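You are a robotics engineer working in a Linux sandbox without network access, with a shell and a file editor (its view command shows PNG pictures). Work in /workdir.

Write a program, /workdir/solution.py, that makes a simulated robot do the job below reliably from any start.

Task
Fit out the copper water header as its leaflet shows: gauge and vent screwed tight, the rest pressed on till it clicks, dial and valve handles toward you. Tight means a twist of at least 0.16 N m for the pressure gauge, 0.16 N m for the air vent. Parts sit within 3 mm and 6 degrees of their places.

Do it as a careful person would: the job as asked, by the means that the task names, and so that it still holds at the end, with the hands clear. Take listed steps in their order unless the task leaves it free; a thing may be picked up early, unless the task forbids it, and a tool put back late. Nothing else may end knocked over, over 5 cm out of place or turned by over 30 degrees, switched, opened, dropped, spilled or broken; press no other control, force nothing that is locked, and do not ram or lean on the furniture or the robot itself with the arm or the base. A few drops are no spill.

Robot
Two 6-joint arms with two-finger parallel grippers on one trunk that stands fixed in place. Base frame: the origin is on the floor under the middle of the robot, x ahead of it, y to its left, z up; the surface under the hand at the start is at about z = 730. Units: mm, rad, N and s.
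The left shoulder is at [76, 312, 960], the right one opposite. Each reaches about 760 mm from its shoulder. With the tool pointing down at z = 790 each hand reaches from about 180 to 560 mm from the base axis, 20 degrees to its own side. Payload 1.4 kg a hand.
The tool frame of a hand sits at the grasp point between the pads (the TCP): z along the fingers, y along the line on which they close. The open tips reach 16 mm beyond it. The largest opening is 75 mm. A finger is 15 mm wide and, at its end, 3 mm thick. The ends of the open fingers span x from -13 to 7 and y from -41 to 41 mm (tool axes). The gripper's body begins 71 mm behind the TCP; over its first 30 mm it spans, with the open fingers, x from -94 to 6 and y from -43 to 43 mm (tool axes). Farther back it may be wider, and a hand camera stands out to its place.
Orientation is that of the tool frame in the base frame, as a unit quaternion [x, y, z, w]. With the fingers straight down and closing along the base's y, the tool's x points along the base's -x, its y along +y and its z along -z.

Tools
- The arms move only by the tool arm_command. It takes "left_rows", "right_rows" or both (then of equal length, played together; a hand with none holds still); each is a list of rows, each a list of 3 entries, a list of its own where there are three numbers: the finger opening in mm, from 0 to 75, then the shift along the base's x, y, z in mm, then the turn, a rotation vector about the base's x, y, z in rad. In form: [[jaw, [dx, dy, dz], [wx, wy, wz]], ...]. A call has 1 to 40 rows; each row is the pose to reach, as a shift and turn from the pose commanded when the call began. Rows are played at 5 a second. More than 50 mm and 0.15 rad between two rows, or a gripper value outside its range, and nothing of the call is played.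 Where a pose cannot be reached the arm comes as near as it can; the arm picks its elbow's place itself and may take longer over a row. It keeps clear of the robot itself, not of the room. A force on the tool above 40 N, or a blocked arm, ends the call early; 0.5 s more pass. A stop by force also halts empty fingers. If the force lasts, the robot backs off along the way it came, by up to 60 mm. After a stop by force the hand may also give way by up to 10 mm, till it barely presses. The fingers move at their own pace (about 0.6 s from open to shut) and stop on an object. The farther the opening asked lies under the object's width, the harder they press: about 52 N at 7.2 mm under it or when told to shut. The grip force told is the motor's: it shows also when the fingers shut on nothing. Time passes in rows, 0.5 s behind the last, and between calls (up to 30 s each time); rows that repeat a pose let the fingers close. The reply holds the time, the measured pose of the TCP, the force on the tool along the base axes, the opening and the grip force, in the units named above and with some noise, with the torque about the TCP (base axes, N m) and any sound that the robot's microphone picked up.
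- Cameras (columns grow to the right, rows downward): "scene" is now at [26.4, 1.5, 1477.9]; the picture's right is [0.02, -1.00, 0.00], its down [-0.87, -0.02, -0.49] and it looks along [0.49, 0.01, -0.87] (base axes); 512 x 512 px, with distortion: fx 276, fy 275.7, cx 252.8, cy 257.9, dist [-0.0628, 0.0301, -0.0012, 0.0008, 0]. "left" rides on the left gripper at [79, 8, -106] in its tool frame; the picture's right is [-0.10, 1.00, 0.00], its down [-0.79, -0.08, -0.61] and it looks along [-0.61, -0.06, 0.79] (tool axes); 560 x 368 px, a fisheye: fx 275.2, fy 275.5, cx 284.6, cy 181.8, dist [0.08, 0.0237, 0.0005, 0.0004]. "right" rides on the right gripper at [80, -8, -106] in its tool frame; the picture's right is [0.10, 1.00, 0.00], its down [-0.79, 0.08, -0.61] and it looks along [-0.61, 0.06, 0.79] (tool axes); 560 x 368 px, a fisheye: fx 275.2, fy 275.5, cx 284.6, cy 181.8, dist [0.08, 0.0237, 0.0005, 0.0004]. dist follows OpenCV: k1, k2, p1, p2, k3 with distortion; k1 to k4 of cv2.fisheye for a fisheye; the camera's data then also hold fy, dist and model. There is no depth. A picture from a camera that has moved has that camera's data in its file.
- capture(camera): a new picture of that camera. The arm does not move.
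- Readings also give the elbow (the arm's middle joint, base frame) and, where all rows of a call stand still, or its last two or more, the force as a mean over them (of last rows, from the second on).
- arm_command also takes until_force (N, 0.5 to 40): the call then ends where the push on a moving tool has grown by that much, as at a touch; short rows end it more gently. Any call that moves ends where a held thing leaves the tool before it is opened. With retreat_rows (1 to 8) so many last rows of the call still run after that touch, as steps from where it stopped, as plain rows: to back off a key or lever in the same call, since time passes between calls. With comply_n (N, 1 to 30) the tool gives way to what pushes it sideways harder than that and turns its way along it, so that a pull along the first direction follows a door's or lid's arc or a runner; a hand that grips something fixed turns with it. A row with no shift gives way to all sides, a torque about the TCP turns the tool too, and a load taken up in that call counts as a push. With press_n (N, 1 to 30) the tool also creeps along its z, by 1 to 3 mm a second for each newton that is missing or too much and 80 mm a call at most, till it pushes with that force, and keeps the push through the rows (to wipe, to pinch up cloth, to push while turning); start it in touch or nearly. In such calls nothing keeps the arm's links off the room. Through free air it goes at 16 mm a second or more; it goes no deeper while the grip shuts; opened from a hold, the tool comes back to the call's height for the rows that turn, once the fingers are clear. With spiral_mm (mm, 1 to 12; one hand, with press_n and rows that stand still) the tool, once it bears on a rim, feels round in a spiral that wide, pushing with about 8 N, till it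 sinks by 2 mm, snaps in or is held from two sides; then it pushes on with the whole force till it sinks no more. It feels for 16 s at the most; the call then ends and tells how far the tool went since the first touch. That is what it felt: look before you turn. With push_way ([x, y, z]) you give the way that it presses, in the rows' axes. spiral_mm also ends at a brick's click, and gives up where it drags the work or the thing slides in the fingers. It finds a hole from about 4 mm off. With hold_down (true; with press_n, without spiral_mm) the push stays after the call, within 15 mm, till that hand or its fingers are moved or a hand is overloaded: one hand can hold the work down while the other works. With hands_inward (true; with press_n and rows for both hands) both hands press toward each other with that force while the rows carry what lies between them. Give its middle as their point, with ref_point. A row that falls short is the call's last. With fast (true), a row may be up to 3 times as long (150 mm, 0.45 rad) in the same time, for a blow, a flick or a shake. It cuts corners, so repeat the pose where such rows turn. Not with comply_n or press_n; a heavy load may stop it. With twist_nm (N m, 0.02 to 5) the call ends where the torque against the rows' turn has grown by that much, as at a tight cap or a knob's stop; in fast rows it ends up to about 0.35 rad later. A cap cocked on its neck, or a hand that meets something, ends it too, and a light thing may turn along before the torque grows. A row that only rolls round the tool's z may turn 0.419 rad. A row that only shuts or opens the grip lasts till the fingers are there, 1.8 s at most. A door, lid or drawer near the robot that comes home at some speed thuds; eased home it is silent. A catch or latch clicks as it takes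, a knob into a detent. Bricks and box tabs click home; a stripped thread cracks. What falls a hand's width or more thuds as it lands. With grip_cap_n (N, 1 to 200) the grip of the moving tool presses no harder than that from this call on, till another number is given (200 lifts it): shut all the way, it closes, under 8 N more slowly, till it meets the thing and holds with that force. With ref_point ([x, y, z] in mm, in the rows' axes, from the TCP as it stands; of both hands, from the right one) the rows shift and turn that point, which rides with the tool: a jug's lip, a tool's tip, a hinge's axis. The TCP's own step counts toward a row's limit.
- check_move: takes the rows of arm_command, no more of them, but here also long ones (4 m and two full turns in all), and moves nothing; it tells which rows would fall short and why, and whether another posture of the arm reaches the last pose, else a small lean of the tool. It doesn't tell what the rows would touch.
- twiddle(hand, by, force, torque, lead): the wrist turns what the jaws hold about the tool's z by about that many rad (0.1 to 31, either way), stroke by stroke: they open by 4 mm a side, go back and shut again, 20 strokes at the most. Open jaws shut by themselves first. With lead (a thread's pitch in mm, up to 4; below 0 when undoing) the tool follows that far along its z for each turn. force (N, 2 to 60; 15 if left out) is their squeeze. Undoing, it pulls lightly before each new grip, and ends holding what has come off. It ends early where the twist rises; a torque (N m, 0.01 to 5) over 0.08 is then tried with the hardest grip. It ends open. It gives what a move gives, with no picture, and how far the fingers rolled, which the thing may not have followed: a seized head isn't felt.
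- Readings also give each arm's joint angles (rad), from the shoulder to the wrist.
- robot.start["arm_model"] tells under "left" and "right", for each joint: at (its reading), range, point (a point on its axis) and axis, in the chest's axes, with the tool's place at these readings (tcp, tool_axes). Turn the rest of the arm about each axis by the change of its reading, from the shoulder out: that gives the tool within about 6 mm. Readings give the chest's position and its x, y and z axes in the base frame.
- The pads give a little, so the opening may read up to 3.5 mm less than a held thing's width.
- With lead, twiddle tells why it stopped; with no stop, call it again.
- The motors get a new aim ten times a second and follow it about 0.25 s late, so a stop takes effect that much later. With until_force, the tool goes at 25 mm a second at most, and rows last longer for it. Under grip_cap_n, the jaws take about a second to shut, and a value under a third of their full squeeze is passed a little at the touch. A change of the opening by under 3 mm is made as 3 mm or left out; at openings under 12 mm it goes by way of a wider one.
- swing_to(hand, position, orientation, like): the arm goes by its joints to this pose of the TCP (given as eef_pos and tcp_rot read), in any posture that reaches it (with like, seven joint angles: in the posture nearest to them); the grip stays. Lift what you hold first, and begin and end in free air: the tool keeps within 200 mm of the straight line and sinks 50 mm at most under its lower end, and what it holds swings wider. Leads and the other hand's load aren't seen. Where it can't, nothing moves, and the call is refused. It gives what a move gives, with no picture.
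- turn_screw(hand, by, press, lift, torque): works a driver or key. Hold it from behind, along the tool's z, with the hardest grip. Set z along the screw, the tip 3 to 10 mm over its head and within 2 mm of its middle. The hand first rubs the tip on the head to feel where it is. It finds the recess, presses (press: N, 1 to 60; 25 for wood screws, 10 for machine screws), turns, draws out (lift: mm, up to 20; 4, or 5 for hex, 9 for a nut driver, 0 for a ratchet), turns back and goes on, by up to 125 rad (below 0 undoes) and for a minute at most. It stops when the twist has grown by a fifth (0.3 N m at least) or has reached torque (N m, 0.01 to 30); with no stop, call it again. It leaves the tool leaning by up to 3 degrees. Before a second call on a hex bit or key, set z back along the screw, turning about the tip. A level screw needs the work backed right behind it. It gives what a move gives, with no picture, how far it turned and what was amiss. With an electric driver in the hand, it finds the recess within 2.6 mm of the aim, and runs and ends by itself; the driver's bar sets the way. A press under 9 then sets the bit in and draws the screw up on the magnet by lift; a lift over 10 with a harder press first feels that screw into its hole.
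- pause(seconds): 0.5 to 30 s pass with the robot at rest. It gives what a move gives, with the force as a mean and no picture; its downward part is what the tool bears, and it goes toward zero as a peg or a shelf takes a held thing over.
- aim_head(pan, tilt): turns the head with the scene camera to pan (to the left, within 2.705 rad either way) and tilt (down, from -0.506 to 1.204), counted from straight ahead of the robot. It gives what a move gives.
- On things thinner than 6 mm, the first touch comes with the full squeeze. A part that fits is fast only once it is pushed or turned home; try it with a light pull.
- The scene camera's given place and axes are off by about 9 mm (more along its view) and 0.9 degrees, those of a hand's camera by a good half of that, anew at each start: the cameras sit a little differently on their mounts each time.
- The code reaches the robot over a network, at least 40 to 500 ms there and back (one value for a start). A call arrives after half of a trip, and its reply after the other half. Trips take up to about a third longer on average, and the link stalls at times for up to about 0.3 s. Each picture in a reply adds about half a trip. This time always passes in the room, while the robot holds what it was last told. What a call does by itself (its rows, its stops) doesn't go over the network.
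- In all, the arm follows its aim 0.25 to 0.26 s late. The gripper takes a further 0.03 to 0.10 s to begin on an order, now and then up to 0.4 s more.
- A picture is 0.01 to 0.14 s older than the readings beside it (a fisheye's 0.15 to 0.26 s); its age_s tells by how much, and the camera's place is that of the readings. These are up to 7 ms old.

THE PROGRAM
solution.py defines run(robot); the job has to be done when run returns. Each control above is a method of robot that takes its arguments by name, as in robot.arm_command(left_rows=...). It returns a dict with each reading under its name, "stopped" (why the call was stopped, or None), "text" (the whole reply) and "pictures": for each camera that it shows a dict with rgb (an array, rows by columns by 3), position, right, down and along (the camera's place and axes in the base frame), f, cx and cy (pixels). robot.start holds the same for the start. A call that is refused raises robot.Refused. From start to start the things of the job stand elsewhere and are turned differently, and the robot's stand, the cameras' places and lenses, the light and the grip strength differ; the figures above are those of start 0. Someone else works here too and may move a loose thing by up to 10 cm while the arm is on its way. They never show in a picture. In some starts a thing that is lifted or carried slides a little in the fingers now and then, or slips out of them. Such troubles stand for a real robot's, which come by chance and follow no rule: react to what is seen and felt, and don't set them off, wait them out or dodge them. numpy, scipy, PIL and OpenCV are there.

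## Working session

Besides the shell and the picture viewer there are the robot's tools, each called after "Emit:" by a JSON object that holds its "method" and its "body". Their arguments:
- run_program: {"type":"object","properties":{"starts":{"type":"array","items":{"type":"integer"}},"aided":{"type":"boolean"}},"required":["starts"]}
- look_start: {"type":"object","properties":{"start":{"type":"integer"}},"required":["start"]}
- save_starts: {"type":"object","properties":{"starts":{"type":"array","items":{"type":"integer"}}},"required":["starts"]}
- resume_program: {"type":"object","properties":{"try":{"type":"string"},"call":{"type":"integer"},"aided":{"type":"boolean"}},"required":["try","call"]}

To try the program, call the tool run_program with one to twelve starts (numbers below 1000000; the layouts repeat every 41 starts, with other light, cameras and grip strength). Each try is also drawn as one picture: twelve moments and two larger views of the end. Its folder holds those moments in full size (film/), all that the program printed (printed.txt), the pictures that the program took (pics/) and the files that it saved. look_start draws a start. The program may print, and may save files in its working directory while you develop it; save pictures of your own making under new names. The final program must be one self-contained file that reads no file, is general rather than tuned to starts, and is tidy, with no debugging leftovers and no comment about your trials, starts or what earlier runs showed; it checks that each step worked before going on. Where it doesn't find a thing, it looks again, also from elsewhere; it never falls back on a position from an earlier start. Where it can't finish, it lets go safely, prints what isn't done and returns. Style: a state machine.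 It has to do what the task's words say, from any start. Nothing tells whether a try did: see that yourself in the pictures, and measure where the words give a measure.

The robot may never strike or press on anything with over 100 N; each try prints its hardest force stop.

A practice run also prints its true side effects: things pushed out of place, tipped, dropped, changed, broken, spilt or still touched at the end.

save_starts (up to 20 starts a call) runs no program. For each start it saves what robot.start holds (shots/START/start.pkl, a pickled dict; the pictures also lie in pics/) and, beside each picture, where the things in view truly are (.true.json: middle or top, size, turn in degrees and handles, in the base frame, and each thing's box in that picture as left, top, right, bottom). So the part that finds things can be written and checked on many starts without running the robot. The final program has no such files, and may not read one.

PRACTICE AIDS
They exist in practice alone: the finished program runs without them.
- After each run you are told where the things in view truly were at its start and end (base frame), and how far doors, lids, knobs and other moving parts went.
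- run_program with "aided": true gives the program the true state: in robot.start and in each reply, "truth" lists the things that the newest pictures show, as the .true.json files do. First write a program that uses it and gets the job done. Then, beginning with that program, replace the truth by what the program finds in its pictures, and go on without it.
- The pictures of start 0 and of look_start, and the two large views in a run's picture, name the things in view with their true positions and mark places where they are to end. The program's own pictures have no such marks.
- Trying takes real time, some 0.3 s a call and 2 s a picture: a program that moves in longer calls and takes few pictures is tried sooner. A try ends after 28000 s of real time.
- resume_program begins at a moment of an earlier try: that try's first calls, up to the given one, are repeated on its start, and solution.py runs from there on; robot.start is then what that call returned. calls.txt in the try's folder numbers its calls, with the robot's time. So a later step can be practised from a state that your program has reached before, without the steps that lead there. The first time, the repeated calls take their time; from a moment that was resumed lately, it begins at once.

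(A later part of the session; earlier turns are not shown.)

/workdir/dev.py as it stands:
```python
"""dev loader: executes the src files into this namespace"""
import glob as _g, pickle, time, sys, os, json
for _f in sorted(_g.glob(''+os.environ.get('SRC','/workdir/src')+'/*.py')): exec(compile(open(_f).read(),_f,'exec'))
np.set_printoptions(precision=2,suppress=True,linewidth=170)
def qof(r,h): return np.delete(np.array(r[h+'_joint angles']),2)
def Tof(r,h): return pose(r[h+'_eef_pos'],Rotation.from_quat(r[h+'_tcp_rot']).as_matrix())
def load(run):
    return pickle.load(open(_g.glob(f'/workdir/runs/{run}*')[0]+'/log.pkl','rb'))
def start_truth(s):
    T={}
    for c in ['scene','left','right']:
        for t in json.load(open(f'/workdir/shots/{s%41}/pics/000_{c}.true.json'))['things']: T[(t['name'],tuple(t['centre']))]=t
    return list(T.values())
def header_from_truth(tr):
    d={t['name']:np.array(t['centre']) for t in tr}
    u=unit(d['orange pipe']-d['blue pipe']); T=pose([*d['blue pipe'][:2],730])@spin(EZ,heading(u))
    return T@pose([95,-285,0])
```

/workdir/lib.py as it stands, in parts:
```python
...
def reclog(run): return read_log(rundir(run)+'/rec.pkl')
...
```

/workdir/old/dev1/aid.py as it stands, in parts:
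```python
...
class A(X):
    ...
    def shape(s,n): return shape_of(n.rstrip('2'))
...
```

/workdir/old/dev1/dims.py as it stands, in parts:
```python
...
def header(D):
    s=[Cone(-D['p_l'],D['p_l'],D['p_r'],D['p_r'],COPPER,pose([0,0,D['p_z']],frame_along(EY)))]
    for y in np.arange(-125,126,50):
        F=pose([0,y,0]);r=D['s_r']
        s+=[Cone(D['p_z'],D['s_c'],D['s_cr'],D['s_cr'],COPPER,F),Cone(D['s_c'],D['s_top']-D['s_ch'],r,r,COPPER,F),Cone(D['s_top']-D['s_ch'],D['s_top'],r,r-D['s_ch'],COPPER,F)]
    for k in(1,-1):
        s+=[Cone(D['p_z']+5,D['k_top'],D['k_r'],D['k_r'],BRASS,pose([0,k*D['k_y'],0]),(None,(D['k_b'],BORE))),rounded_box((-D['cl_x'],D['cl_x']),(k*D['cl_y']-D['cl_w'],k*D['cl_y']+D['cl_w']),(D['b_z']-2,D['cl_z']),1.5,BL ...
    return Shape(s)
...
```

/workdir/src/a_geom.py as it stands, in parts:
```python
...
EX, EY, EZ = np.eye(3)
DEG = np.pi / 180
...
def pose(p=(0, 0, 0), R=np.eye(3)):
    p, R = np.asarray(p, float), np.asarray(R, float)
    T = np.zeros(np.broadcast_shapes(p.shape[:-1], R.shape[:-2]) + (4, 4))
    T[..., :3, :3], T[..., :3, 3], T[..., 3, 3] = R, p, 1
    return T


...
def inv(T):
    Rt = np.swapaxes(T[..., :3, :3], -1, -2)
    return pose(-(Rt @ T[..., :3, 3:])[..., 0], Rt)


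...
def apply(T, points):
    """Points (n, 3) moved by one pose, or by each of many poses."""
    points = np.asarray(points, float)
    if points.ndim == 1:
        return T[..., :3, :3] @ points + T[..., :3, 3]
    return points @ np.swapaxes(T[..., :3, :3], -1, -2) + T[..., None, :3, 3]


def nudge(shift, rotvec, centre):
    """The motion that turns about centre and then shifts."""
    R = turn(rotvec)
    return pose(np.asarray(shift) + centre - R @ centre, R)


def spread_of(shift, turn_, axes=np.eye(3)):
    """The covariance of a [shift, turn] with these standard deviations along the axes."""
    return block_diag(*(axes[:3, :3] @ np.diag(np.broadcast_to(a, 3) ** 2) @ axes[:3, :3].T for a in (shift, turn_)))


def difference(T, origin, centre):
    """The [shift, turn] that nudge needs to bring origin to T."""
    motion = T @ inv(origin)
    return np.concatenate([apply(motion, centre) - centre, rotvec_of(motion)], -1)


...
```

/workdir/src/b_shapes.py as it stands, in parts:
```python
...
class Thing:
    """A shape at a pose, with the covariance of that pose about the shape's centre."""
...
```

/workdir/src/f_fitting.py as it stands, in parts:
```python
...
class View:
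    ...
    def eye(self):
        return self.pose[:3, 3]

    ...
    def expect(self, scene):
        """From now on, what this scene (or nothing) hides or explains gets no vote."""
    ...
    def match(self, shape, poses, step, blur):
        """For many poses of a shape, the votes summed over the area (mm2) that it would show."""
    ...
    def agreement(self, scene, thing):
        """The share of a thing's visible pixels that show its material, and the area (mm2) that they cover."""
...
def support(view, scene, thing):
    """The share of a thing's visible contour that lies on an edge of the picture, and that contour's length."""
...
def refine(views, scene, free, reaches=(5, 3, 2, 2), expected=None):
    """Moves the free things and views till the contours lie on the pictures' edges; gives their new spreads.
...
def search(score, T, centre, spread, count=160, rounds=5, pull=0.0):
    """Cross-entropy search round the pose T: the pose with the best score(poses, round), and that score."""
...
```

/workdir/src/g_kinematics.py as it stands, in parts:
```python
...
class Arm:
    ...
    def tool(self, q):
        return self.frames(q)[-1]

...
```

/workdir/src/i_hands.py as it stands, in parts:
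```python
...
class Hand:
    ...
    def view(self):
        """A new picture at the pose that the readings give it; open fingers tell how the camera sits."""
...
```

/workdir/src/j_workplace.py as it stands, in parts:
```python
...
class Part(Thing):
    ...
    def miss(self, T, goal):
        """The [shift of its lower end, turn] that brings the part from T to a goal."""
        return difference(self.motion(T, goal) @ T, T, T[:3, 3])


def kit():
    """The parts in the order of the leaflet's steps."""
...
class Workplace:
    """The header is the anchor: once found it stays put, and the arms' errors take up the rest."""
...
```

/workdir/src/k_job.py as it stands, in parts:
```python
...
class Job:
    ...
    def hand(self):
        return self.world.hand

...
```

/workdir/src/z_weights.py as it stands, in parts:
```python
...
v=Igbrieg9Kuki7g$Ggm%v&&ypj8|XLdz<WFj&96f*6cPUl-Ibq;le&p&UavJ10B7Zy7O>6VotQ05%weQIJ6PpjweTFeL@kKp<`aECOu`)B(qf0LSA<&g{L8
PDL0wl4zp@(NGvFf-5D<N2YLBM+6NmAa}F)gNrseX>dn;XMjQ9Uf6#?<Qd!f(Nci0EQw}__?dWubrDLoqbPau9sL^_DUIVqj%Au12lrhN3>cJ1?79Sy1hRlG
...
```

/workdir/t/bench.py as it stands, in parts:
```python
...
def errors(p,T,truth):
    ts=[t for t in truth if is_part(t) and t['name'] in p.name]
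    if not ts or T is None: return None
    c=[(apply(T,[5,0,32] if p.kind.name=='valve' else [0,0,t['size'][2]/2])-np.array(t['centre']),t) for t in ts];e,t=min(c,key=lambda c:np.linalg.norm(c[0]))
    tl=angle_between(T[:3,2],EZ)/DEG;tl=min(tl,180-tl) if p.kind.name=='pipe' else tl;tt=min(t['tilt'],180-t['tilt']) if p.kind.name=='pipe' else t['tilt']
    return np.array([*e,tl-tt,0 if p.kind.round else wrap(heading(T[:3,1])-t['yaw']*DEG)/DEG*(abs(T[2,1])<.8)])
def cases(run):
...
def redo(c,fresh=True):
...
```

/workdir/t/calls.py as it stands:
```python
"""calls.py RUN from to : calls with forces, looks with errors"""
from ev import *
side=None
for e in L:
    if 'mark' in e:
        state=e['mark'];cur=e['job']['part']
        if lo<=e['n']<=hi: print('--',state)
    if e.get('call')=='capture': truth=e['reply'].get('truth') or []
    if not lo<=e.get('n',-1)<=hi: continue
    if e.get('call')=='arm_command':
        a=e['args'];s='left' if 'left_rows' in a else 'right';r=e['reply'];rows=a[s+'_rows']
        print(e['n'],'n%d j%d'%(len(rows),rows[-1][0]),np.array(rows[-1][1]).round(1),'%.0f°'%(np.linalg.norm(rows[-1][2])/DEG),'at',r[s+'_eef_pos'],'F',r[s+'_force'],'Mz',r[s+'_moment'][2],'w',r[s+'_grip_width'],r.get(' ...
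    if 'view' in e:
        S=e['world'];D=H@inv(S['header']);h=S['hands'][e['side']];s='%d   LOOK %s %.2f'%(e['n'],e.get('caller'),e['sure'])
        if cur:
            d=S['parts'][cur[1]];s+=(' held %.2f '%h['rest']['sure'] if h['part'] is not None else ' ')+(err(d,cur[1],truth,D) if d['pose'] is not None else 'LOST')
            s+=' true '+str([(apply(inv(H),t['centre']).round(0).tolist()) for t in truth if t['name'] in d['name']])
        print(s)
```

```bash
cd /workdir && cat > t/ih.py <<'E'
"""ih.py out.pkl step RUN... : in-hand fit variants, with and without a made-up slip"""
from bench import *
Workplace.find=lambda *a,**k:False
Workplace.confirm=lambda *a,**k:False
Workplace.tell_ends=lambda *a,**k:False
rng=np.random.default_rng(0);out=[];CUR={}
def fit_load(self,hand,view,scene):
    part,tool,view.riders=hand.part,view.pose@inv(hand.mount),view.riders[:1]
    c=CUR['c'];D=c['H']@inv(self.header.pose);truth=c['cap']['reply'].get('truth') or []
    view.expect(scene);base=None
    for slip in (0,1):
        taken=hand.taken
        if slip:
            sw=rng.choice([-1,1])*rng.uniform(3,8)*DEG;sl=rng.normal(size=3)*[1.5,0,2]
            taken=inv(base)@tool@nudge(sl,sw*EY,np.zeros(3))
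        lever=np.eye(6);lever[:3,3:]=np.cross(apply(tool@inv(taken),part.shape.centre)-tool[:3,3],np.eye(3))
        def fit(start,expected,slide,swing,reaches=(4,3,2,2)):
            own=spread_of(0.01,[1e-4,1e-4,3*DEG],expected)
            load=Thing(part.shape,start,lever@spread_of([slide,0.4,slide],[DEG,swing,DEG],tool)@lever.T+own)
            refine([view],scene+[load],[load],reaches,[expected]);return load
        def cover(poses,k):
            far=np.linalg.norm(apply(poses,part.shape.centre)-view.eye,axis=1)
            return view.match(part.shape,poses,3.5,4/(k+1))*(140/far)**2
        E=tool@inv(taken);V={'prior':Thing(part.shape,E)}
        V['narrow']=fit(E,E,.8,1.5*DEG);T=V['narrow'].pose
        V['reach']=fit(T,E,2.5,5*DEG,(9,6,4,3,2,2))
        for s in (-1,1): V['seed%d'%s]=fit(nudge(np.zeros(3),s*5*DEG*tool[:3,1],tool[:3,3])@T,E,2.5,5*DEG)
        wide=spread_of([5,0.5,5],[2*DEG,12*DEG,2*DEG],tool)+spread_of(0.01,[1e-4,1e-4,8*DEG],T)
        slid=search(cover,T,tool[:3,3],wide,pull=3)[0];V['search']=fit(slid,slid,3,6*DEG)
        if not slip: base=T
        r=dict(run=c['run'],n=c['n'],kind=part.kind.name,caller=c['caller'],slip=slip,vsure=view.sure,width=hand.width,V={})
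        for k,t in V.items():
            su,ln=support(view,scene+[t],t);ag=view.agreement(scene+[t],t)
            r['V'][k]=dict(su=su,ln=ln,ag=ag,cover=cover(t.pose[None],4)[0],e=errors(part,D@t.pose,truth),d=part.miss(t.pose,base),dE=difference(inv(tool)@t.pose@taken,np.eye(4),np.zeros(3)))
        out.append(r)
Workplace.fit_load=fit_load
for run in sys.argv[3:]:
    cs=[c for c in cases(run) if c['cap']['before']['hands'][c['side']]['part'] is not None and c['cur'] is not None and eval(os.environ.get('IF','1'))]
    for c in cs[::int(sys.argv[2])]:
        CUR['c']=c;redo(c)
    pickle.dump(out,open(sys.argv[1],'wb'))
E
time IF="c['n']<310" ./py t/ih.py /tmp/ih276.pkl 6 049_start276; cat > /tmp/s.py <<'E'
from lib import *
for r in pickle.load(open(sys.argv[1],'rb')):
    if r['slip']: continue
    print(r['n'],r['kind'],r['width'],' | '.join('%s %.2f %d %s'%(k[:6],v['su'],v['cover'],str(v['e'][:4].round().astype(int)).replace('  ',' ')) for k,v in r['V'].items() if k!='prior'))
E
./py /tmp/s.py /tmp/ih276.pkl
```

```text
33 gauge 46.9 narrow 0.82 1895 [ 0 -1 -1 0] | reach 0.83 1896 [ 0 -1 -1 0] | seed-1 0.82 1896 [ 0 -1 -1 0] | seed1 0.82 1896 [ 0 -1 -1 0] | search 0.55 2355 [-3 -3 10 41]
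83 gauge 21.3 narrow 0.80 437 [ 0 3 0 -5] | reach 0.89 452 [ 0 1 0 -1] | seed-1 0.89 452 [ 0 1 0 -1] | seed1 0.90 455 [ 0 1 0 -1] | search 0.20 632 [-2 8 1 21]
103 gauge 21.3 narrow 0.83 439 [ 0 2 0 -3] | reach 0.92 452 [ 0 1 0 -1] | seed-1 0.92 454 [ 0 1 0 -1] | seed1 0.92 449 [ 0 1 0 -1] | search 0.19 665 [-3 10 3 28]
122 gauge 21.3 narrow 0.76 451 [ 0 2 1 -4] | reach 0.83 453 [0 1 1 0] | seed-1 0.83 453 [0 1 1 0] | seed1 0.87 456 [ 0 1 1 -1] | search 0.21 673 [-2 6 1 21]
141 gauge 21.3 narrow 0.86 451 [ 0 3 0 -5] | reach 0.93 453 [ 0 2 0 -1] | seed-1 0.93 453 [ 0 2 0 -1] | seed1 0.94 453 [ 0 2 0 -1] | search 0.19 668 [-2 9 2 22]
166 gauge 21.3 narrow 0.83 442 [ 0 3 1 -5] | reach 0.91 456 [ 0 1 1 -1] | seed-1 0.91 456 [ 0 1 1 -1] | seed1 0.93 452 [ 0 2 1 -2] | search 0.19 648 [-2 8 2 18]
186 gauge 21.3 narrow 0.87 452 [ 0 2 1 -3] | reach 0.94 450 [0 1 0 0] | seed-1 0.94 449 [0 1 0 0] | seed1 0.82 448 [ 0 2 0 -3] | search 0.19 684 [-2 8 2 26]
206 gauge 21.3 narrow 0.84 449 [ 0 2 1 -3] | reach 0.90 447 [0 1 0 0] | seed-1 0.90 447 [0 1 1 0] | seed1 0.88 451 [ 0 2 0 -3] | search 0.20 679 [-3 8 2 25]
226 gauge 21.3 narrow 0.82 446 [ 0 2 1 -4] | reach 0.88 450 [ 0 1 1 -1] | seed-1 0.88 450 [ 0 1 1 -1] | seed1 0.88 449 [ 0 1 1 -1] | search 0.23 665 [-2 7 2 22]
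246 gauge 21.3 narrow 0.77 455 [ 0 2 1 -4] | reach 0.82 457 [ 0 1 0 -1] | seed-1 0.82 456 [ 0 1 0 -1] | seed1 0.79 463 [ 0 1 0 -3] | search 0.26 667 [-2 4 0 19]
264 gauge 21.3 narrow 0.86 457 [ 0 2 0 -4] | reach 0.93 462 [0 1 0 0] | seed-1 0.93 462 [0 1 0 0] | seed1 0.87 457 [ 0 1 0 -2] | search 0.22 656 [-1 8 1 21]
285 gauge 21.3 narrow 0.47 385 [ 1 3 4 -6] | reach 0.82 448 [ 1 2 0 -3] | seed-1 0.81 448 [ 1 2 0 -3] | seed1 0.80 447 [ 1 2 0 -3] | search 0.17 626 [-3 11 2 29]
306 gauge 21.3 narrow 0.38 349 [ 0 2 4 -7] | reach 0.80 417 [ 0 0 0 -1] | seed-1 0.80 414 [ 0 0 0 -1] | seed1 0.74 420 [ 0 1 0 -4] | search 0.29 620 [-2 4 0 17]
real	0m27.005s
user	0m25.675s
sys	0m0.467s
```

```bash
cd /workdir && R=$(ls runs | grep -E '^04[89]' | grep -v 276); (nohup ./py t/ih.py /tmp/ih_all.pkl 4 $R > /tmp/ih.txt 2>&1 &); ./py t/calls.py 048_start257 520 560 | cut -c1-200; ./py t/calls.py 048_start255 474 487 | cut -c1-200; grep -n "force\|stopped" runs/048_start270/calls.txt | head
```

```text
520 n2 j0 [-0.2 -0.5 -3.7] 0° at [354.1, -37.5, 859.7] F [-1.2, -0.2, 3.9] Mz 0.01 w 24.8  
521 n2 j0 [-0.4 -0.4 -3.7] 0° at [354.1, -37.7, 856.6] F [-0.3, -0.9, 7.0] Mz 0.01 w 24.8  
522 n2 j0 [-0.4 -0.3 -3.7] 0° at [353.7, -37.2, 853.4] F [0.9, 0.1, 6.7] Mz 0.03 w 24.8  
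523 n2 j0 [-0.1 -0.8 -3.7] 0° at [354.1, -38.1, 851.3] F [-1.3, -2.2, 9.4] Mz -0.02 w 24.8  
-- PRESS
524 n2 j0 [-8.1 -6.6 -2.4] 3° at [353.4, -38.2, 850.4] F [1.3, 1.4, 12.1] Mz 0.01 w 24.8  
525 n2 j0 [-2.2 -1.8 -2.6] 1° at [352.4, -37.9, 849.3] F [1.0, 0.9, 16.1] Mz 0.01 w 24.8  
526 n2 j0 [-3.2 -2.7 -3.5] 1° at [352.0, -38.5, 848.2] F [0.4, -1.1, 18.6] Mz 0.0 w 24.8  
527 n2 j0 [-2.  -1.7 -2.6] 1° at [350.7, -39.5, 846.7] F [1.3, 0.7, 20.4] Mz 0.01 w 24.8  
528 n2 j0 [-1.5 -1.3 -2.5] 0° at [351.0, -38.6, 842.9] F [-0.2, -0.2, 18.1] Mz 0.01 w 24.8 snap 
529 n3 j0 [11.1  9.4  8.6] 3° at [353.7, -37.4, 844.5] F [-1.5, -0.9, 5.0] Mz 0.02 w 24.8  
530 n2 j0 [4.8 4.1 3.1] 1° at [353.9, -36.6, 845.0] F [-2.0, -1.6, -0.5] Mz 0.0 w 24.8  
531 n2 j0 [2.4 2.  1.6] 1° at [354.1, -36.6, 845.2] F [-0.5, -1.3, 0.0] Mz 0.0 w 24.8  
532   LOOK straighten 0.97 held 0.97 [ 0.41 -0.46 -0.25] tilt 1.1/1.0 yaw -0.5 foot 60 true [[-5.0, -24.0, 92.0]]
533 n2 j38 [-0. -0.  0.] 0° at [354.1, -36.7, 845.3] F [-0.5, -0.3, 0.0] Mz -0.03 w 38.8  
534 n5 j38 [-6.   0.1 44.7] 0° at [348.0, -36.9, 888.4] F [0.1, 0.3, -1.5] Mz 0.01 w 38.8  
535   LOOK let_go 0.96 [ 0.36 -0.47 -0.34] tilt 1.0/1.0 yaw -0.5 foot 60 true [[-5.0, -24.0, 92.0]]
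-- CHECK
536 n5 j75 [-18.9   9.9  14.1] 15° at [328.1, -27.7, 903.4] F [1.0, 1.0, -0.1] Mz 0.02 w 74.9  
537   LOOK look_at 0.98 [ 0.31 -0.56 -0.27] tilt 1.0/1.0 yaw -0.1 foot 60 true [[-5.0, -24.0, 92.0]]
-- CHOOSE
-- PICK
538 n28 j75 [-287.5 -516.7  115.4] 101° at [40.4, -542.4, 1018.5] F [0.5, 0.7, -1.6] Mz -0.02 w 74.9  
-- RECOVER
539 n2 j38 [-0.1 -1.2  2.1] 0° at [40.3, 542.3, 1022.6] F [0.7, 0.5, -0.8] Mz -0.01 w 38.8  
-- CHOOSE
-- PICK
540 n24 j75 [ 199.3  296.6 -139.7] 146° at [239.4, -246.1, 880.0] F [-0.7, -0.5, 0.8] Mz -0.04 w 74.9  
541 n12 j75 [ 34.   63.9 -83.9] 54° at [274.8, -184.0, 795.8] F [1.1, 0.6, -0.9] Mz 0.0 w 74.9  
542   LOOK follow 0.87 [-0.39 -0.17 -0.14] tilt 88.9/90.0 yaw 3.0 foot -7 true [[-84.0, -184.0, 11.0]]
543 n4 j75 [ -2.1  -2.7 -29. ] 1° at [272.7, -186.2, 768.3] F [-0.4, -0.4, 1.3] Mz -0.01 w 74.9  
544   LOOK follow 0.85 [-0.37 -0.05 -0.07] tilt 89.0/90.0 yaw 2.8 foot -7 true [[-84.0, -184.0, 11.0]]
545 n3 j75 [  0.3  -3.2 -17.5] 0° at [272.5, -189.3, 751.5] F [-0.7, 0.7, 0.9] Mz 0.02 w 74.9  
546 n2 j0 [-0. -0.  0.] 0° at [272.4, -189.6, 751.4] F [0.7, 0.1, -0.5] Mz 0.0 w 66.5  
-- RECOVER
547 n2 j0 [-0.6 -0.2  0.6] 0° at [272.4, -189.6, 751.3] F [0.4, 0.5, 0.4] Mz -0.02 w 66.5  
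548 n2 j75 [ 0. -0.  0.] 0° at [272.4, -189.5, 751.4] F [-0.2, 0.1, 0.4] Mz -0.01 w 74.9  
549 n7 j75 [-0.1  4.4 44.8] 0° at [272.7, -186.5, 794.6] F [0.5, 0.5, -0.2] Mz -0.04 w 74.9  
-- CHOOSE
-- PICK
550 n26 j75 [-122.2 -348.5  190.2] 145° at [150.5, -532.0, 984.0] F [0.6, -0.7, -1.0] Mz 0.01 w 74.9  
551 n9 j75 [-109.9   -9.4   34.1] 46° at [39.5, -541.7, 1018.4] F [0.7, -1.4, -0.2] Mz 0.01 w 74.9  
-- RECOVER
552 n2 j38 [-0.2 -0.9  1.7] 0° at [40.5, 541.5, 1024.5] F [-0.4, 0.3, -1.2] Mz -0.03 w 38.8  
-- CHOOSE
-- PICK
553 n24 j39 [ 269.7  417.6 -149.6] 145° at [309.7, -126.3, 871.6] F [0.2, 0.6, 1.6] Mz -0.02 w 38.8  
554 n7 j39 [-52.8  27.7 -67.9] 15° at [257.0, -97.5, 801.9] F [0.2, 0.5, 1.8] Mz 0.03 w 38.8  
555   LOOK follow 0.95 [-0.75 -0.24 -0.35] tilt 90.2/90.0 yaw -0.3 foot -7 true [[-103.0, -102.0, 11.0]]
556 n4 j39 [  2.3   5.8 -29.9] 1° at [259.4, -91.8, 772.2] F [0.2, -0.9, 1.9] Mz 0.03 w 38.8  
557   LOOK follow 0.89 [-0.74 -0.46 -0.28] tilt 90.2/90.0 yaw -0.1 foot -7 true [[-103.0, -102.0, 11.0]]
558 n3 j39 [  0.9   2.6 -15.2] 0° at [260.1, -89.6, 756.4] F [0.0, -0.4, 1.4] Mz 0.01 w 38.8  
559 n2 j0 [0. 0. 0.] 0° at [260.2, -89.5, 756.5] F [0.0, -0.5, 0.3] Mz 0.04 w 24.8  
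560 n5 j0 [ 0.  -0.3 30. ] 0° at [258.9, -89.4, 785.1] F [-0.1, -0.2, -1.8] Mz 0.01 w 24.8  
474 n5 j39 [-8.8 -0.6 44.2] 0° at [500.0, -146.5, 883.1] F [-0.1, -0.3, -2.6] Mz -0.01 w 38.9  
475   LOOK let_go 0.93 [ 0.12  0.2  -0.46] tilt 0.6/0.0 yaw -0.4 foot 60 true [[-5.0, -75.0, 92.0]]
-- CHECK
476 n3 j75 [-23.5   7.5 -12.1] 2° at [476.0, -138.6, 872.8] F [-1.5, 0.3, -0.8] Mz -0.01 w 74.9  
477   LOOK look_at 0.97 [ 0.14  0.09 -0.43] tilt 0.3/0.0 yaw -0.1 foot 60 true [[-5.0, -75.0, 92.0]]
-- CHOOSE
-- PICK
478 n12 j39 [112.5  36.8 -79.4] 17° at [588.2, -102.5, 793.9] F [-3.3, -1.6, 0.6] Mz -0.01 w 38.9  
479   LOOK follow 0.76 [ 1.68 -1.3  -0.67] tilt 88.6/90.0 yaw 3.0 foot -7 true [[107.0, -35.0, 11.0]]
480 n4 j39 [  2.   -0.8 -30.4] 1° at [590.0, -101.4, 764.0] F [-1.0, -0.9, 1.3] Mz -0.02 w 38.9  
481   LOOK follow 0.60 LOST true [[107.0, -35.0, 11.0]]
-- RECOVER
482 n2 j39 [-0.2  1.9  0.5] 1° at [590.1, -99.5, 763.3] F [-2.8, -1.2, 1.0] Mz -0.03 w 38.9  
-- CHOOSE
-- SEEK
483 n7 j75 [-51.2  -5.9 135. ] 25° at [538.4, -108.7, 897.9] F [2.6, 1.7, -0.1] Mz -0.01 w 74.9  
484   LOOK look_at 0.96 LOST true [[107.0, -35.0, 11.0]]
485 n20 j75 [  6.7  18.5 -15. ] 107° at [546.6, -90.1, 881.9] F [1.0, 0.1, 1.0] Mz -0.01 w 74.9  
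486   LOOK look_at 0.79 LOST true [[107.0, -35.0, 11.0]]
-- CHOOSE
-- PICK
487 n17 j39 [ 32.3 -14.6 -88.2] 88° at [578.9, -104.2, 797.3] F [-3.9, -1.5, 0.1] Mz -0.04 w 38.9  
```

```bash
cd /workdir && cat src/g_kinematics.py
```

```text
# --------------------------------------------------------------------------
# The arms: kinematics, their bulk, and paths that keep it clear of the room.
# --------------------------------------------------------------------------

SIGN = {"left": 1, "right": -1}
JOINT_LOW = np.array([-2.583, -1.536, 0.035, -1.536, 0.035, -2.059])
JOINT_HIGH = np.array([3.019, 2.059, 3.054, 1.536, 3.107, 2.059])
UPPER_ARM, FOREARM, FOREARM_KINK = 264.0, np.hypot(245, 60), np.arctan2(60, 245)
WRIST_LINK, HAND_LENGTH, HAND_OFFSET = 74.0, 166.3, 44.0
STIFFNESS = np.array([380, 380, 250, 11, 11, 11]) * 1000.0  # N mm for each rad that a joint trails its aim
OPEN = 75.0
CAMERA = np.array([79.0, 0, -106])


def shoulder(side):
    return np.array([60.0, 300.0 * SIGN[side], 960.0])


def links(side, q, stand=np.eye(4)):
    """Frames of the six links and of the tool; q may hold many postures."""
    s, q = SIGN[side], np.asarray(q, float)
    base = stand @ pose(shoulder(side)) @ spin(EZ, -s * q[..., 0])
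    upper = base @ pose([20, 0, 0]) @ spin(EY, q[..., 1])
    fore = upper @ pose([0, 0, UPPER_ARM]) @ spin(EY, q[..., 2] - np.pi / 2)
    wrist = fore @ pose([245, 0, 60]) @ spin(EY, q[..., 3])
    swivel = wrist @ pose([WRIST_LINK, 0, 0]) @ spin(EZ, s * (q[..., 4] - np.pi / 2))
    roll = swivel @ spin(EX, -s * q[..., 5])
    tool = roll @ pose([HAND_LENGTH, 0, -HAND_OFFSET], np.array([-EZ, EY, EX]).T)
    return base, upper, fore, wrist, swivel, roll, tool


def forward(side, q):
    return links(side, q)[-1]


def inverse(side, T, offsets=0):
    """Postures for tool poses, and the room (rad) that each leaves to the nearest limit."""
    s = SIGN[side]
    x, y, z = T[..., :3, 0], T[..., :3, 1], T[..., :3, 2]
    w = T[..., :3, 3] - HAND_LENGTH * z - HAND_OFFSET * x - shoulder(side)
    azimuth = heading(w)
    cos, sin = np.cos(azimuth), np.sin(azimuth)
    pitch = np.arctan2(-z[..., 2], z[..., 0] * cos + z[..., 1] * sin)
    pitch = np.where(pitch < -2, pitch + 2 * np.pi, pitch)
    swivel = np.arcsin(np.clip(z[..., 1] * cos - z[..., 0] * sin, -1, 1))
    out = np.hypot(w[..., 0], w[..., 1]) - 20 - WRIST_LINK * np.cos(pitch)
    up = w[..., 2] + WRIST_LINK * np.sin(pitch)
    span = np.hypot(out, up)
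    bend = np.arccos(np.clip((span ** 2 - UPPER_ARM ** 2 - FOREARM ** 2) / (2 * UPPER_ARM * FOREARM), -1, 1))
    lean = np.arctan2(out, up) - np.arctan2(FOREARM * np.sin(bend), UPPER_ARM + FOREARM * np.cos(bend))
    top = np.stack([np.sin(pitch) * cos, np.sin(pitch) * sin, np.cos(pitch)], -1)
    roll = np.arctan2((top * y).sum(-1), -(top * x).sum(-1))
    elbow = bend + FOREARM_KINK
    q = np.stack([-s * azimuth, lean, elbow, pitch - lean - elbow + np.pi / 2, np.pi / 2 + s * swivel, -s * roll], -1)
    q = q - offsets
    room = np.minimum(q - JOINT_LOW, JOINT_HIGH - q).min(-1)
    room = np.minimum(room, (UPPER_ARM + FOREARM - span) / 150)
    return q, np.minimum(room, 1.25 - np.abs(swivel))


def lag(side, q, point, force, moment=(0, 0, 0)):
    """How far the joints are pushed off their aims by a force (N) and a moment (N m) at a point of the tool."""
    slopes = difference(forward(side, q + 1e-5 * np.eye(6)), forward(side, q), point) / 1e-5
    return slopes @ np.concatenate([force, 1000 * np.asarray(moment)]) / STIFFNESS


def tool_axes(azimuth, tilt, roll=0.0):
    """The fingers lean by tilt from straight down toward azimuth; with no roll the camera is underneath."""
    down = pose(R=np.diag([-1.0, 1, -1]))
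    return spin(EZ, azimuth) @ spin(EY, -np.asarray(tilt)) @ down @ spin(EZ, roll)


class Arm:
    """An arm's true geometry, learnt from its camera: a Kalman filter over what the readings leave out.

    The errors are the shoulder's shift and turn, lasting joint offsets, and the joints' play."""

    LASTING = np.concatenate([[12, 12, 3], np.array([0.4, 0.6, 1.2, 0.5, 1.0, 1.2, 1.5, 1.3, 3.0]) * DEG])
    PLAY = np.array([0.16, 0.12, 0.2, 0.25, 0.2, 0.2]) * DEG

    def __init__(self, side):
        self.side = side
        self.error, self.spread = np.zeros(18), np.diag(np.concatenate([self.LASTING, self.PLAY]) ** 2)

    def _base(self, error):
        return nudge(error[:3], error[3:6], shoulder(self.side))

    def frames(self, q, error=None):
        error = self.error if error is None else error
        return links(self.side, q + error[6:12] + error[12:], self._base(error))

    def tool(self, q):
        return self.frames(q)[-1]

    def solve(self, T):
        """The joint readings at which the tool truly has these poses, and their room to the limits."""
        return inverse(self.side, inv(self._base(self.error)) @ T, self.error[6:12] + self.error[12:])

    def moved(self, way):
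        """The play is partly forgotten when the joints have gone so far."""
        keep = np.concatenate([np.ones(12), np.full(6, max(1 - 20 * way, 0.8) * np.exp(-way / 0.4))])
        self.error = self.error * keep
        self.spread = self.spread * np.outer(keep, keep)
        self.spread[12:, 12:] += np.diag(self.PLAY ** 2 * (1 - keep[12:] ** 2))

    def slope(self, q):
        """How the tool shifts and turns with each error."""
        T = self.tool(q)
        return np.stack([difference(self.frames(q, self.error + 1e-4 * e)[-1], T, T[:3, 3]) / 1e-4
                         for e in np.eye(18)], 1)

    def doubt(self, q):
        J = self.slope(q)
        return J @ self.spread @ J.T

    def learn(self, q, seen, spread):
        """Take in that the tool is at seen, with this spread; no picture is trusted beyond its own flaws."""
        J, T = self.slope(q), self.tool(q)
        doubt = J @ self.spread @ J.T
        news = np.linalg.inv(spread) - np.linalg.inv(doubt)
        news = news @ np.linalg.inv(np.eye(6) + spread_of(0.5, 0.2 * DEG) @ news)
        gain = self.spread @ J.T @ np.linalg.inv(doubt)
        self.error = self.error + gain @ difference(seen, T, T[:3, 3])
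        self.spread = self.spread - gain @ (doubt - np.linalg.inv(np.linalg.inv(doubt) + news)) @ gain.T


# A finger, level by level along the tool's z: its thickness, and how far back it reaches along x.
FINGER_Z = np.array([-59.2, -47.2, -39.2, -31.2, -21.2, -12.2, 2.8, 8.8, 12.8, 14.8])
FINGER_THICK = np.array([24.2, 22.7, 19.1, 15.8, 11.5, 7.7, 4.8, 3.7, 3.0, 2.4])
FINGER_BACK = np.array([-62.0, -51.6, -43.5, -35.8, -30.5, -24.6, -14.9, -9.5, -5.9, -3.9])
FINGER_FRONT, FINGER_TIP = 7.3, 15.5


@lru_cache(8)
def finger_shape(opening):
    """Both fingers, in the tool's frame."""
    levels = [[[FINGER_FRONT, 0, z], [FINGER_FRONT, thick, z], [back, 0, z], [back, thick / 2, z]]
              for z, thick, back in zip(FINGER_Z, FINGER_THICK, FINGER_BACK)]
    return Shape([Block((np.array(a + b) + [0, opening / 2, 0]) * [1, s, 1], ROBOT)
                  for a, b in zip(levels, levels[1:]) for s in (1, -1)])


@lru_cache(32)
def hand_balls(opening):
    """Balls (x, y, z in the tool's frame, and radius) that cover the hand."""
    balls = []
    for z, r in ((14, 1.4), (9, 1.9), (3, 2.4), (-5, 3), (-14, 4), (-25, 4), (-37, 5), (-52, 7)):
        back, thick = (np.interp(z, FINGER_Z, a) for a in (FINGER_BACK, FINGER_THICK))
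        for share in np.linspace(0, 1, 2 + int((-back) / 18)):
            x, outer = back + r + share * (FINGER_FRONT - back - 2 * r), max(thick * (1 + share) / 2 - r, r)
            balls += [[x, s * (opening / 2 + outer), z, r] for s in (1, -1)]
    balls += [[x, s * (opening / 2 + 12), -64, 13] for x in (-84, -64, -44, -24, -5) for s in (1, -1)]
    balls += [[x, y, -80, 20] for x in (-78, -56, -34, -12) for y in (-26, 0, 26)]
    balls += [[-44, 0, z, 34] for z in (-110, -140, -175)]
    balls += [[x, 0, -124, 12] for x in (0, 20, 40, 60)] + [[85, y, -116, 20] for y in (-8, 8)]
    return np.array(balls, float)


LINK_BALLS = {1: np.array([[0, 0, z, 52] for z in (130, 200, 264)], float),
              2: np.array([[x, 0, 55, 48] for x in (0, 60, 120, 180, 245)], float),
              3: np.array([[35, 0, 0, 42], [66, 0, 50, 46], [66, 0, 72, 46]], float)}


def body_gap(side, q, opening):
    """How far the hand stays outside the zone that the robot keeps free round its plate, arm bases and upper arm."""
    frames, balls = links(side, q), hand_balls(round(opening))
    balls = balls[(balls[:, 3] > 10) | (np.arange(len(balls)) % 4 < 2)]
    p, r = apply(frames[-1], balls[:, :3]), balls[:, 3] - 10 * (balls[:, 0] > 10)
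    plate = np.hypot(np.maximum(np.maximum(p[..., 0] - 178, np.abs(p[..., 1]) - 450), 0),
                     np.maximum(np.abs(p[..., 2] - 828) - 38, 0))
    bases = np.hypot(np.maximum(np.hypot(p[..., 0] - 60, np.abs(p[..., 1]) - 300) - 75, 0),
                     np.maximum(p[..., 2] - 1000, 0) * (p[..., 1] * SIGN[side] > 0))
    p = apply(inv(frames[1]), p)
    upper = np.linalg.norm(p - EZ * np.clip(p[..., 2:], 0, UPPER_ARM), axis=-1) - 60
    return (np.minimum(np.minimum(plate, bases), upper) - r).min(-1)


class Room:
    """What an arm has to keep clear of: the bench, the robot itself and some things."""

    REACH = 30.0

    def __init__(self, things, bench=None):
        self.solids, self.bench = [], bench
        for thing in things:
            for solid in thing.shape.solids:
                points = solid.corners if isinstance(solid, Block) else solid.outline(EX * 1e4, 6)[0]
                points = apply(thing.pose, points)
                self.solids.append((solid, inv(thing.pose).astype(np.float32), points.min(0), points.max(0)))

    def gaps(self, centres, radii):
        """The free space between balls and the things, up to REACH."""
        points = centres.reshape(-1, 3).astype(np.float32)
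        r = np.broadcast_to(radii, centres.shape[:-1]).ravel().astype(np.float32)
        gap = np.full(len(r), self.REACH, np.float32)
        x, y, z = np.ascontiguousarray(points.T)
        bottom, wide = z - r - self.REACH, r + self.REACH
        for solid, back, low, high in self.solids:
            near = np.flatnonzero(bottom < high[2])
            for c, lo, hi in ((y, low[1], high[1]), (x, low[0], high[0])):
                near = near[np.abs(c[near] - np.float32((lo + hi) / 2)) < np.float32((hi - lo) / 2) + wide[near]]
            if len(near):
                gap[near] = np.minimum(gap[near], solid.distance(apply(back, points[near])) - r[near])
        return gap.reshape(centres.shape[:-1])

    def clearance(self, arm, q, opening, load=np.empty((0, 4))):
        """The least gap between the room and the arm in postures q; load: balls that the hand carries.

        Bulky parts are known less well and count as nearer; the fingertips may come close to the bench."""
        frames = arm.frames(q)
        balls = [(frames[-1], np.vstack([hand_balls(round(opening)), load]))]
        balls += [(frames[i], b) for i, b in LINK_BALLS.items()]
        centres = np.concatenate([apply(T, b[:, :3]) for T, b in balls], -2)
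        radii = np.concatenate([b[:, 3] for _, b in balls])
        above = centres[..., 2] - BENCH_Z - radii
        above = above + 4 * ((radii < 2.5) & (above > 1.5))
        gap = (np.minimum(self.gaps(centres, radii), above) - np.where(radii > 10, 3, 0)).min(-1)
        if len(load) and self.bench is not None:
            gap = np.minimum(gap, self.inset(frames[-1][..., :3, 3]) + 15)
        body = body_gap(arm.side, q, opening)
        return np.minimum(gap, body + np.clip(3 * body, 0, 10))

    def inset(self, points):
        """How far inside the bench's edges the points lie."""
        p = apply(inv(self.bench), points)[..., :2]
        return np.minimum(p - BENCH_LOW, BENCH_HIGH - p).min(-1)


def between(side, q0, q1, spacing):
    """Postures from q0 (left out) to q1 such that the hand goes about spacing mm from one to the next."""
    T = forward(side, np.linspace(q0, q1, 9))
    way = np.linalg.norm(np.diff(T[:, :3, 3], axis=0), axis=1).max()
    swing = np.linalg.norm(rotvec_of(inv(T[:-1]) @ T[1:]), axis=1).max()
    return np.linspace(q0, q1, 2 + int(8 * max(way, 310 * swing) / spacing))[1:]


def plan_path(arm, room, q0, q1, opening, load=np.empty((0, 4)), margin=18.0):
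    """Postures to pass from q0 to q1, or None.  Near its ends the path may be as tight as they are."""
    ends = np.array([q0, q1])
    tight, places = room.clearance(arm, ends, opening, load), arm.tool(ends)

    def free(a, b):
        qs = between(arm.side, a, b, 18)
        T = arm.tool(qs)[:, None]
        away = np.linalg.norm(T[..., :3, 3] - places[:, :3, 3], axis=-1)
        away = away + 60 * np.linalg.norm(rotvec_of(inv(places) @ T), axis=-1)
        need = np.minimum((tight - 2 + 0.15 * away).min(1), margin)
        return (room.clearance(arm, qs, opening, load) >= need).all()

    if free(q0, q1):
        return [q1]
    rng = np.random.default_rng(1)
    lifted = [arm.solve(raised(places, up) @ pose([0, 0, -back]))
              for up, back in ((50, 0), (0, 60), (60, 50), (120, 0), (100, 100), (0, 140), (180, 60))]
    near = np.vstack([q[ok > 0.02] for q, ok in lifted])
    share = rng.random((500, 1))
    wide = q0 * share + q1 * (1 - share) + rng.normal(size=(500, 6)) * [0.25, 0.35, 0.35, 0.35, 0.25, 0.3]
    wide[:, 1] -= 0.25
    back, ok = arm.solve(arm.tool(wide))
    vias = np.vstack([near, wide[(ok > 0.04) & (np.abs(back - wide).max(1) < 0.01)]])
    vias = vias[room.clearance(arm, vias, opening, load) > margin]
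    weight = np.array([2.0, 2.0, 1.6, 1.0, 0.8, 0.6])

    def length(a, b):
        return np.linalg.norm((a - b) * weight, axis=-1)

    starts, goals = [], []
    for via in vias[np.argsort(length(vias, q0) + length(vias, q1))][:90]:
        leaves, arrives = free(q0, via), free(via, q1)
        if leaves and arrives:
            return [via, q1]
        pairs = [(via, b) for b in goals[:4]] if leaves else [(a, via) for a in starts[:4]] if arrives else []
        for a, b in pairs:
            if free(a, b):
                return [a, b, q1]
        starts += [via] * bool(leaves)
        goals += [via] * bool(arrives)
    return None
```

```bash
cd /workdir && cat > t/stops.py <<'E'
from lib import *
for run in sys.argv[1:]:
    state=''
    for e in reclog(run):
        if 'mark' in e: state=e['mark'];cur=e['job']['part']
        if e.get('call')=='arm_command':
            r=e['reply'];s='left' if 'left_rows' in e['args'] else 'right'
            keys=[k for k in r if 'reach' in k or 'body' in k]
            if (r['stopped'] and 'twist' not in r['stopped'] and 'torque' not in r['stopped']) or keys or (r.get('heard') and r['heard']!='snap'): print(run[9:],e['n'],state,cur and kit()[cur[1]].name,r[s+'_force'],r['stopped'],keys,r.get('heard'))
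E
./py t/stops.py $(ls runs | grep -E '^04[89]') | cut -c1-220; ./py t/calls.py 049_start274 402 460 | cut -c1-200
```

```text
265 629 PICK red valve [0.1, -0.4, -0.9] stopped in row 5 (left hand): the held thing left the tool; the commanded pose is now the measured one [] None
270 411 PRESS outer stop cap [-9.9, 1.0, 22.0] stopped in row 3 (right hand): the force on the tool passed its limit at 43 N (the readings are from after the stop); the commanded pose is now the measured one [] snap
247 229 PUT_DOWN pressure gauge [-0.1, 1.6, 0.2] stopped in row 2 (right hand): the held thing left the tool; the commanded pose is now the measured one [] None
247 250 PICK pressure gauge [1.2, -1.6, -0.4] stopped in row 5 (left hand): the held thing left the tool; the commanded pose is now the measured one [] None
267 185 CARRY air vent [-0.4, -0.6, 0.1] stopped in row 31 (right hand): the held thing left the tool; the commanded pose is now the measured one [] None
276 380 CARRY air vent [-0.4, 1.1, 0.9] stopped in row 8 (left hand): the held thing left the tool; the commanded pose is now the measured one [] None
279 687 CARRY blue valve [0.4, 0.4, 0.2] stopped in row 4 (left hand): the held thing left the tool; the commanded pose is now the measured one [] None
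279 782 CARRY red valve [-2.0, 1.7, 0.2] stopped in row 10 (left hand): the held thing left the tool; the commanded pose is now the measured one [] None
280 598 PICK red valve [-6.0, -1.2, 2.0] None ['right hand out of reach, approached as far as the arm can'] None
281 943 CARRY orange pipe [-0.1, 0.6, 0.0] stopped in row 8 (left hand): the held thing left the tool; the commanded pose is now the measured one [] thud
282 573 PICK blue valve [0.3, -0.4, -1.4] stopped in row 5 (left hand): the held thing left the tool; the commanded pose is now the measured one [] None
283 398 PICK inner stop cap [0.1, -0.6, -1.4] stopped in row 5 (right hand): the held thing left the tool; the commanded pose is now the measured one [] None
283 411 PICK inner stop cap [-0.2, 0.6, -1.3] stopped in row 5 (right hand): the held thing left the tool; the commanded pose is now the measured one [] None
283 470 PUT_DOWN orange valve [0.7, -1.1, 0.0] None ['right hand out of reach, approached as far as the arm can'] None
402 n3 j0 [11.3  4.9  8.3] 3° at [506.3, -98.4, 812.9] F [-1.3, 0.2, 4.8] Mz 0.0 w 24.9  
403 n2 j0 [6.6 2.9 4.4] 2° at [506.8, -98.3, 813.2] F [-3.5, 0.0, 3.1] Mz -0.1 w 24.9  
404 n2 j0 [6.2 2.7 5.1] 2° at [507.0, -98.4, 813.7] F [-1.5, 1.4, 0.6] Mz -0.07 w 24.9  
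405 n2 j38 [-0.  0.  0.] 0° at [509.8, -98.4, 814.9] F [1.8, 1.5, 0.2] Mz -0.02 w 38.9  
406 n5 j38 [-11.4  -2.4  43.7] 0° at [497.9, -100.0, 857.6] F [0.1, -0.1, -2.0] Mz 0.03 w 38.9  
407   LOOK let_go 0.96 [-0.23 -0.02 -0.05] tilt 0.3/0.0 foot 60 true [[-167.0, 200.0, 15.0], [0.0, -125.0, 75.0]]
-- CHECK
-- CHOOSE
-- PICK
408 n36 j38 [-457.3 -444.4  161.2] 105° at [41.5, -546.9, 1018.2] F [-0.4, -1.8, 0.4] Mz -0.02 w 38.9  
409 n23 j39 [ 293.5 -308.5 -216.7] 137° at [333.9, 234.9, 801.8] F [0.8, -0.5, 1.9] Mz 0.0 w 38.9  
410   LOOK follow 0.31 [-0.7   0.19  0.  ] tilt 0.0/0.0 foot 0 true [[-174.0, 140.0, 15.0], [0.0, -125.0, 75.0]]
-- RECOVER
411 n2 j39 [ 0.1 -0.4 -2.2] 1° at [333.7, 233.9, 800.2] F [-1.1, -1.3, 0.5] Mz 0.0 w 38.9  
-- CHOOSE
-- PICK
412 n11 j39 [  0.1 -57.    4.2] 53° at [334.1, 176.4, 804.9] F [-1.9, 1.1, 0.1] Mz 0.01 w 38.9  
413   LOOK follow 0.93 [-0.11  0.24  0.24] tilt 0.9/0.0 foot 0 true [[-174.0, 140.0, 15.0], [0.0, -125.0, 75.0]]
414 n4 j39 [ -0.6  -5.7 -29.5] 1° at [332.8, 171.7, 776.2] F [-1.5, 0.2, 0.1] Mz -0.02 w 38.9  
415   LOOK follow 0.95 [-0.32  0.36  0.3 ] tilt 0.8/0.0 foot 0 true [[-174.0, 140.0, 15.0], [0.0, -125.0, 75.0]]
416 n3 j39 [  0.5  -3.9 -15.9] 0° at [333.1, 168.9, 759.2] F [0.5, -0.5, 0.3] Mz -0.01 w 38.9  
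417 n2 j39 [ 0.7 -1.3  1.3] 0° at [333.9, 167.0, 760.0] F [-1.3, 0.8, -0.4] Mz 0.02 w 38.9  
418 n2 j0 [0. 0. 0.] 0° at [333.8, 167.1, 760.0] F [0.0, 0.1, 0.7] Mz 0.01 w 24.9  
419 n5 j0 [-0.3  0.3 29.9] 0° at [333.3, 168.5, 790.0] F [0.0, -1.3, -0.9] Mz 0.01 w 24.9  
420   LOOK pick 0.90 held 0.98 [0.46 0.82 0.5 ] tilt 1.2/0.0 foot 30 true [[-175.0, 140.0, 45.0], [0.0, -125.0, 75.0]]
-- CARRY
421 n22 j0 [ 173.1 -117.1   76.8] 62° at [507.2, 50.6, 867.9] F [-2.4, 1.5, -0.9] Mz -0.04 w 24.9  
422   LOOK watch_load 0.97 held 0.95 [ 1.04 -0.6  -1.27] tilt 0.5/0.0 foot 105 true [[0.0, 27.0, 120.0], [0.0, -125.0, 75.0]]
-- SET_ON
423 n4 j0 [ -1.9  -1.1 -18.7] 0° at [505.0, 49.6, 850.7] F [-0.2, -1.0, 1.3] Mz -0.01 w 24.9  
424   LOOK watch_load 0.95 held 0.94 [ 0.83 -0.56 -1.5 ] tilt 0.5/1.0 foot 88 true [[-2.0, 26.0, 103.0], [0.0, -125.0, 75.0]]
425 n2 j0 [-0.  -0.  -3.7] 0° at [505.1, 49.9, 847.3] F [0.6, -0.1, 0.6] Mz -0.01 w 24.9  
426 n2 j0 [ 0.  -0.2 -3.7] 0° at [504.6, 49.1, 843.8] F [1.7, -0.2, 0.6] Mz 0.03 w 24.9  
427 n2 j0 [ 0.5  0.5 -3.7] 0° at [506.2, 48.8, 840.4] F [-0.6, 0.3, 0.2] Mz 0.02 w 24.9  
428 n2 j0 [-0.7  0.7 -3.7] 0° at [506.3, 49.2, 836.4] F [2.7, -1.0, -0.3] Mz -0.04 w 24.9  
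429 n2 j0 [-0.7  0.4 -3.7] 0° at [506.4, 49.6, 832.7] F [1.2, -0.9, 1.3] Mz -0.02 w 24.9  
430 n2 j0 [-0.7  0.1 -3.7] 0° at [506.8, 50.2, 828.6] F [-1.2, 1.3, -0.7] Mz 0.0 w 24.9  
431 n2 j0 [-1.  -0.4 -3.7] 0° at [506.0, 48.9, 825.2] F [2.7, -1.2, -0.2] Mz -0.01 w 24.9  
432 n2 j0 [-0.3  0.6 -3.7] 0° at [506.2, 48.9, 823.5] F [-3.7, 1.5, 3.0] Mz -0.02 w 24.9  
433 n2 j0 [-0.4  0.6 -3.7] 0° at [506.8, 49.8, 823.0] F [1.4, -1.7, 7.8] Mz 0.03 w 24.9  
-- PRESS
434 n3 j0 [-12.7   8.5  -6.8] 4° at [505.5, 50.6, 821.1] F [-2.7, 1.7, 10.2] Mz -0.03 w 24.9  
435 n2 j0 [-4.2  2.5 -4.7] 1° at [504.4, 50.2, 820.2] F [0.8, -0.7, 14.6] Mz 0.02 w 24.9  
436 n2 j0 [-7.7  4.6 -5.8] 2° at [503.4, 50.8, 818.3] F [2.4, -1.3, 18.5] Mz 0.0 w 24.9 snap 
437 n3 j0 [13.7 -8.2 11.2] 4° at [505.3, 49.4, 820.8] F [-2.4, 1.9, 8.6] Mz -0.01 w 24.9  
438 n3 j0 [10.7 -6.4  9.2] 3° at [506.2, 48.7, 822.4] F [2.7, -1.2, 3.8] Mz -0.06 w 24.9  
439 n2 j0 [ 5. -3.  5.] 1° at [506.6, 49.1, 823.3] F [3.4, -2.0, 0.9] Mz -0.04 w 24.9  
440 n2 j38 [ 0. -0.  0.] 0° at [505.5, 49.4, 823.4] F [1.0, 0.0, 0.4] Mz -0.07 w 38.9  
441 n5 j38 [-7.7  5.2 44. ] 0° at [499.0, 54.9, 864.6] F [1.0, 0.3, -1.0] Mz 0.01 w 38.9  
442   LOOK let_go 0.98 [ 0.05  0.13 -0.49] tilt 1.2/0.0 foot 60 true [[0.0, 25.0, 75.0], [0.0, -125.0, 75.0]]
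-- CHECK
-- CHOOSE
-- PICK
443 n20 j39 [121.  152.2 -66.7] 95° at [619.6, 207.1, 801.7] F [-8.7, 2.9, 1.0] Mz 0.03 w 38.9  
444   LOOK follow 0.79 [-0.14 -0.37 -1.92] tilt 90.9/90.0 yaw -2.3 foot -7 true [[127.0, 217.0, 11.0]]
445 n4 j39 [  5.2   7.  -32.4] 1° at [625.5, 212.5, 769.2] F [-2.8, 1.8, -1.4] Mz -0.01 w 38.9  
446   LOOK follow 0.86 [ 1.34 -0.48 -2.47] tilt 91.0/90.0 yaw -2.4 foot -7 true [[126.0, 217.0, 11.0]]
447 n3 j39 [  3.6   3.6 -14.8] 1° at [629.1, 214.9, 756.2] F [-27.7, 6.3, 11.6] Mz 0.25 w 38.3  
-- RECOVER
448 n2 j39 [-0.  -1.2  1.8] 1° at [623.7, 214.6, 752.5] F [4.6, -1.4, -2.0] Mz -0.01 w 38.9  
449 n7 j39 [-12.6 -19.1  38.7] 0° at [614.4, 195.5, 794.8] F [-5.3, 2.5, 0.7] Mz -0.01 w 38.9  
-- CHOOSE
-- PICK
450 n23 j39 [  7.1  63.7 102. ] 145° at [620.6, 259.9, 896.0] F [1.5, -2.0, 0.2] Mz 0.0 w 38.9  
451 n10 j39 [  6.7 -45.2 -97.6] 36° at [627.0, 216.1, 793.3] F [3.4, -1.5, 0.8] Mz 0.02 w 38.9  
452   LOOK follow 0.68 [ 1.25 -0.65 -2.09] tilt 90.7/90.0 yaw -2.4 foot -7 true [[125.0, 219.0, 11.0]]
-- RECOVER
453 n2 j39 [-1.2  2.1 -5.9] 0° at [625.5, 217.7, 785.9] F [5.8, -2.5, -0.3] Mz 0.0 w 38.9  
454 n7 j39 [-0.4  0.3 45. ] 0° at [624.4, 217.2, 832.9] F [-1.3, 0.6, -0.1] Mz 0.02 w 38.9  
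-- CHOOSE
-- PICK
455 n4 j39 [ 21.5  29.1 -36.7] 2° at [646.1, 245.4, 801.2] F [-4.9, 1.3, 0.8] Mz 0.02 w 38.9  
456   LOOK follow 0.75 [ 1.09  0.09 -1.85] tilt 90.3/90.0 yaw -1.4 foot -7 true [[125.0, 219.0, 11.0]]
457 n4 j39 [  5.7  11.3 -32.1] 1° at [651.2, 256.9, 766.7] F [6.2, -1.9, -1.0] Mz 0.01 w 38.9  
458   LOOK follow 0.60 [ 1.17  0.33 -1.56] tilt 90.3/90.0 yaw -1.3 foot -7 true [[125.0, 219.0, 11.0]]
459 n3 j39 [  3.2   6.1 -11.6] 0° at [654.8, 263.7, 757.9] F [0.7, -1.0, 1.1] Mz 0.0 w 38.9  
460 n2 j39 [-0.3 -0.9 -2.7] 0° at [654.7, 263.2, 755.2] F [-5.6, 1.6, 0.7] Mz 0.03 w 38.9  
```

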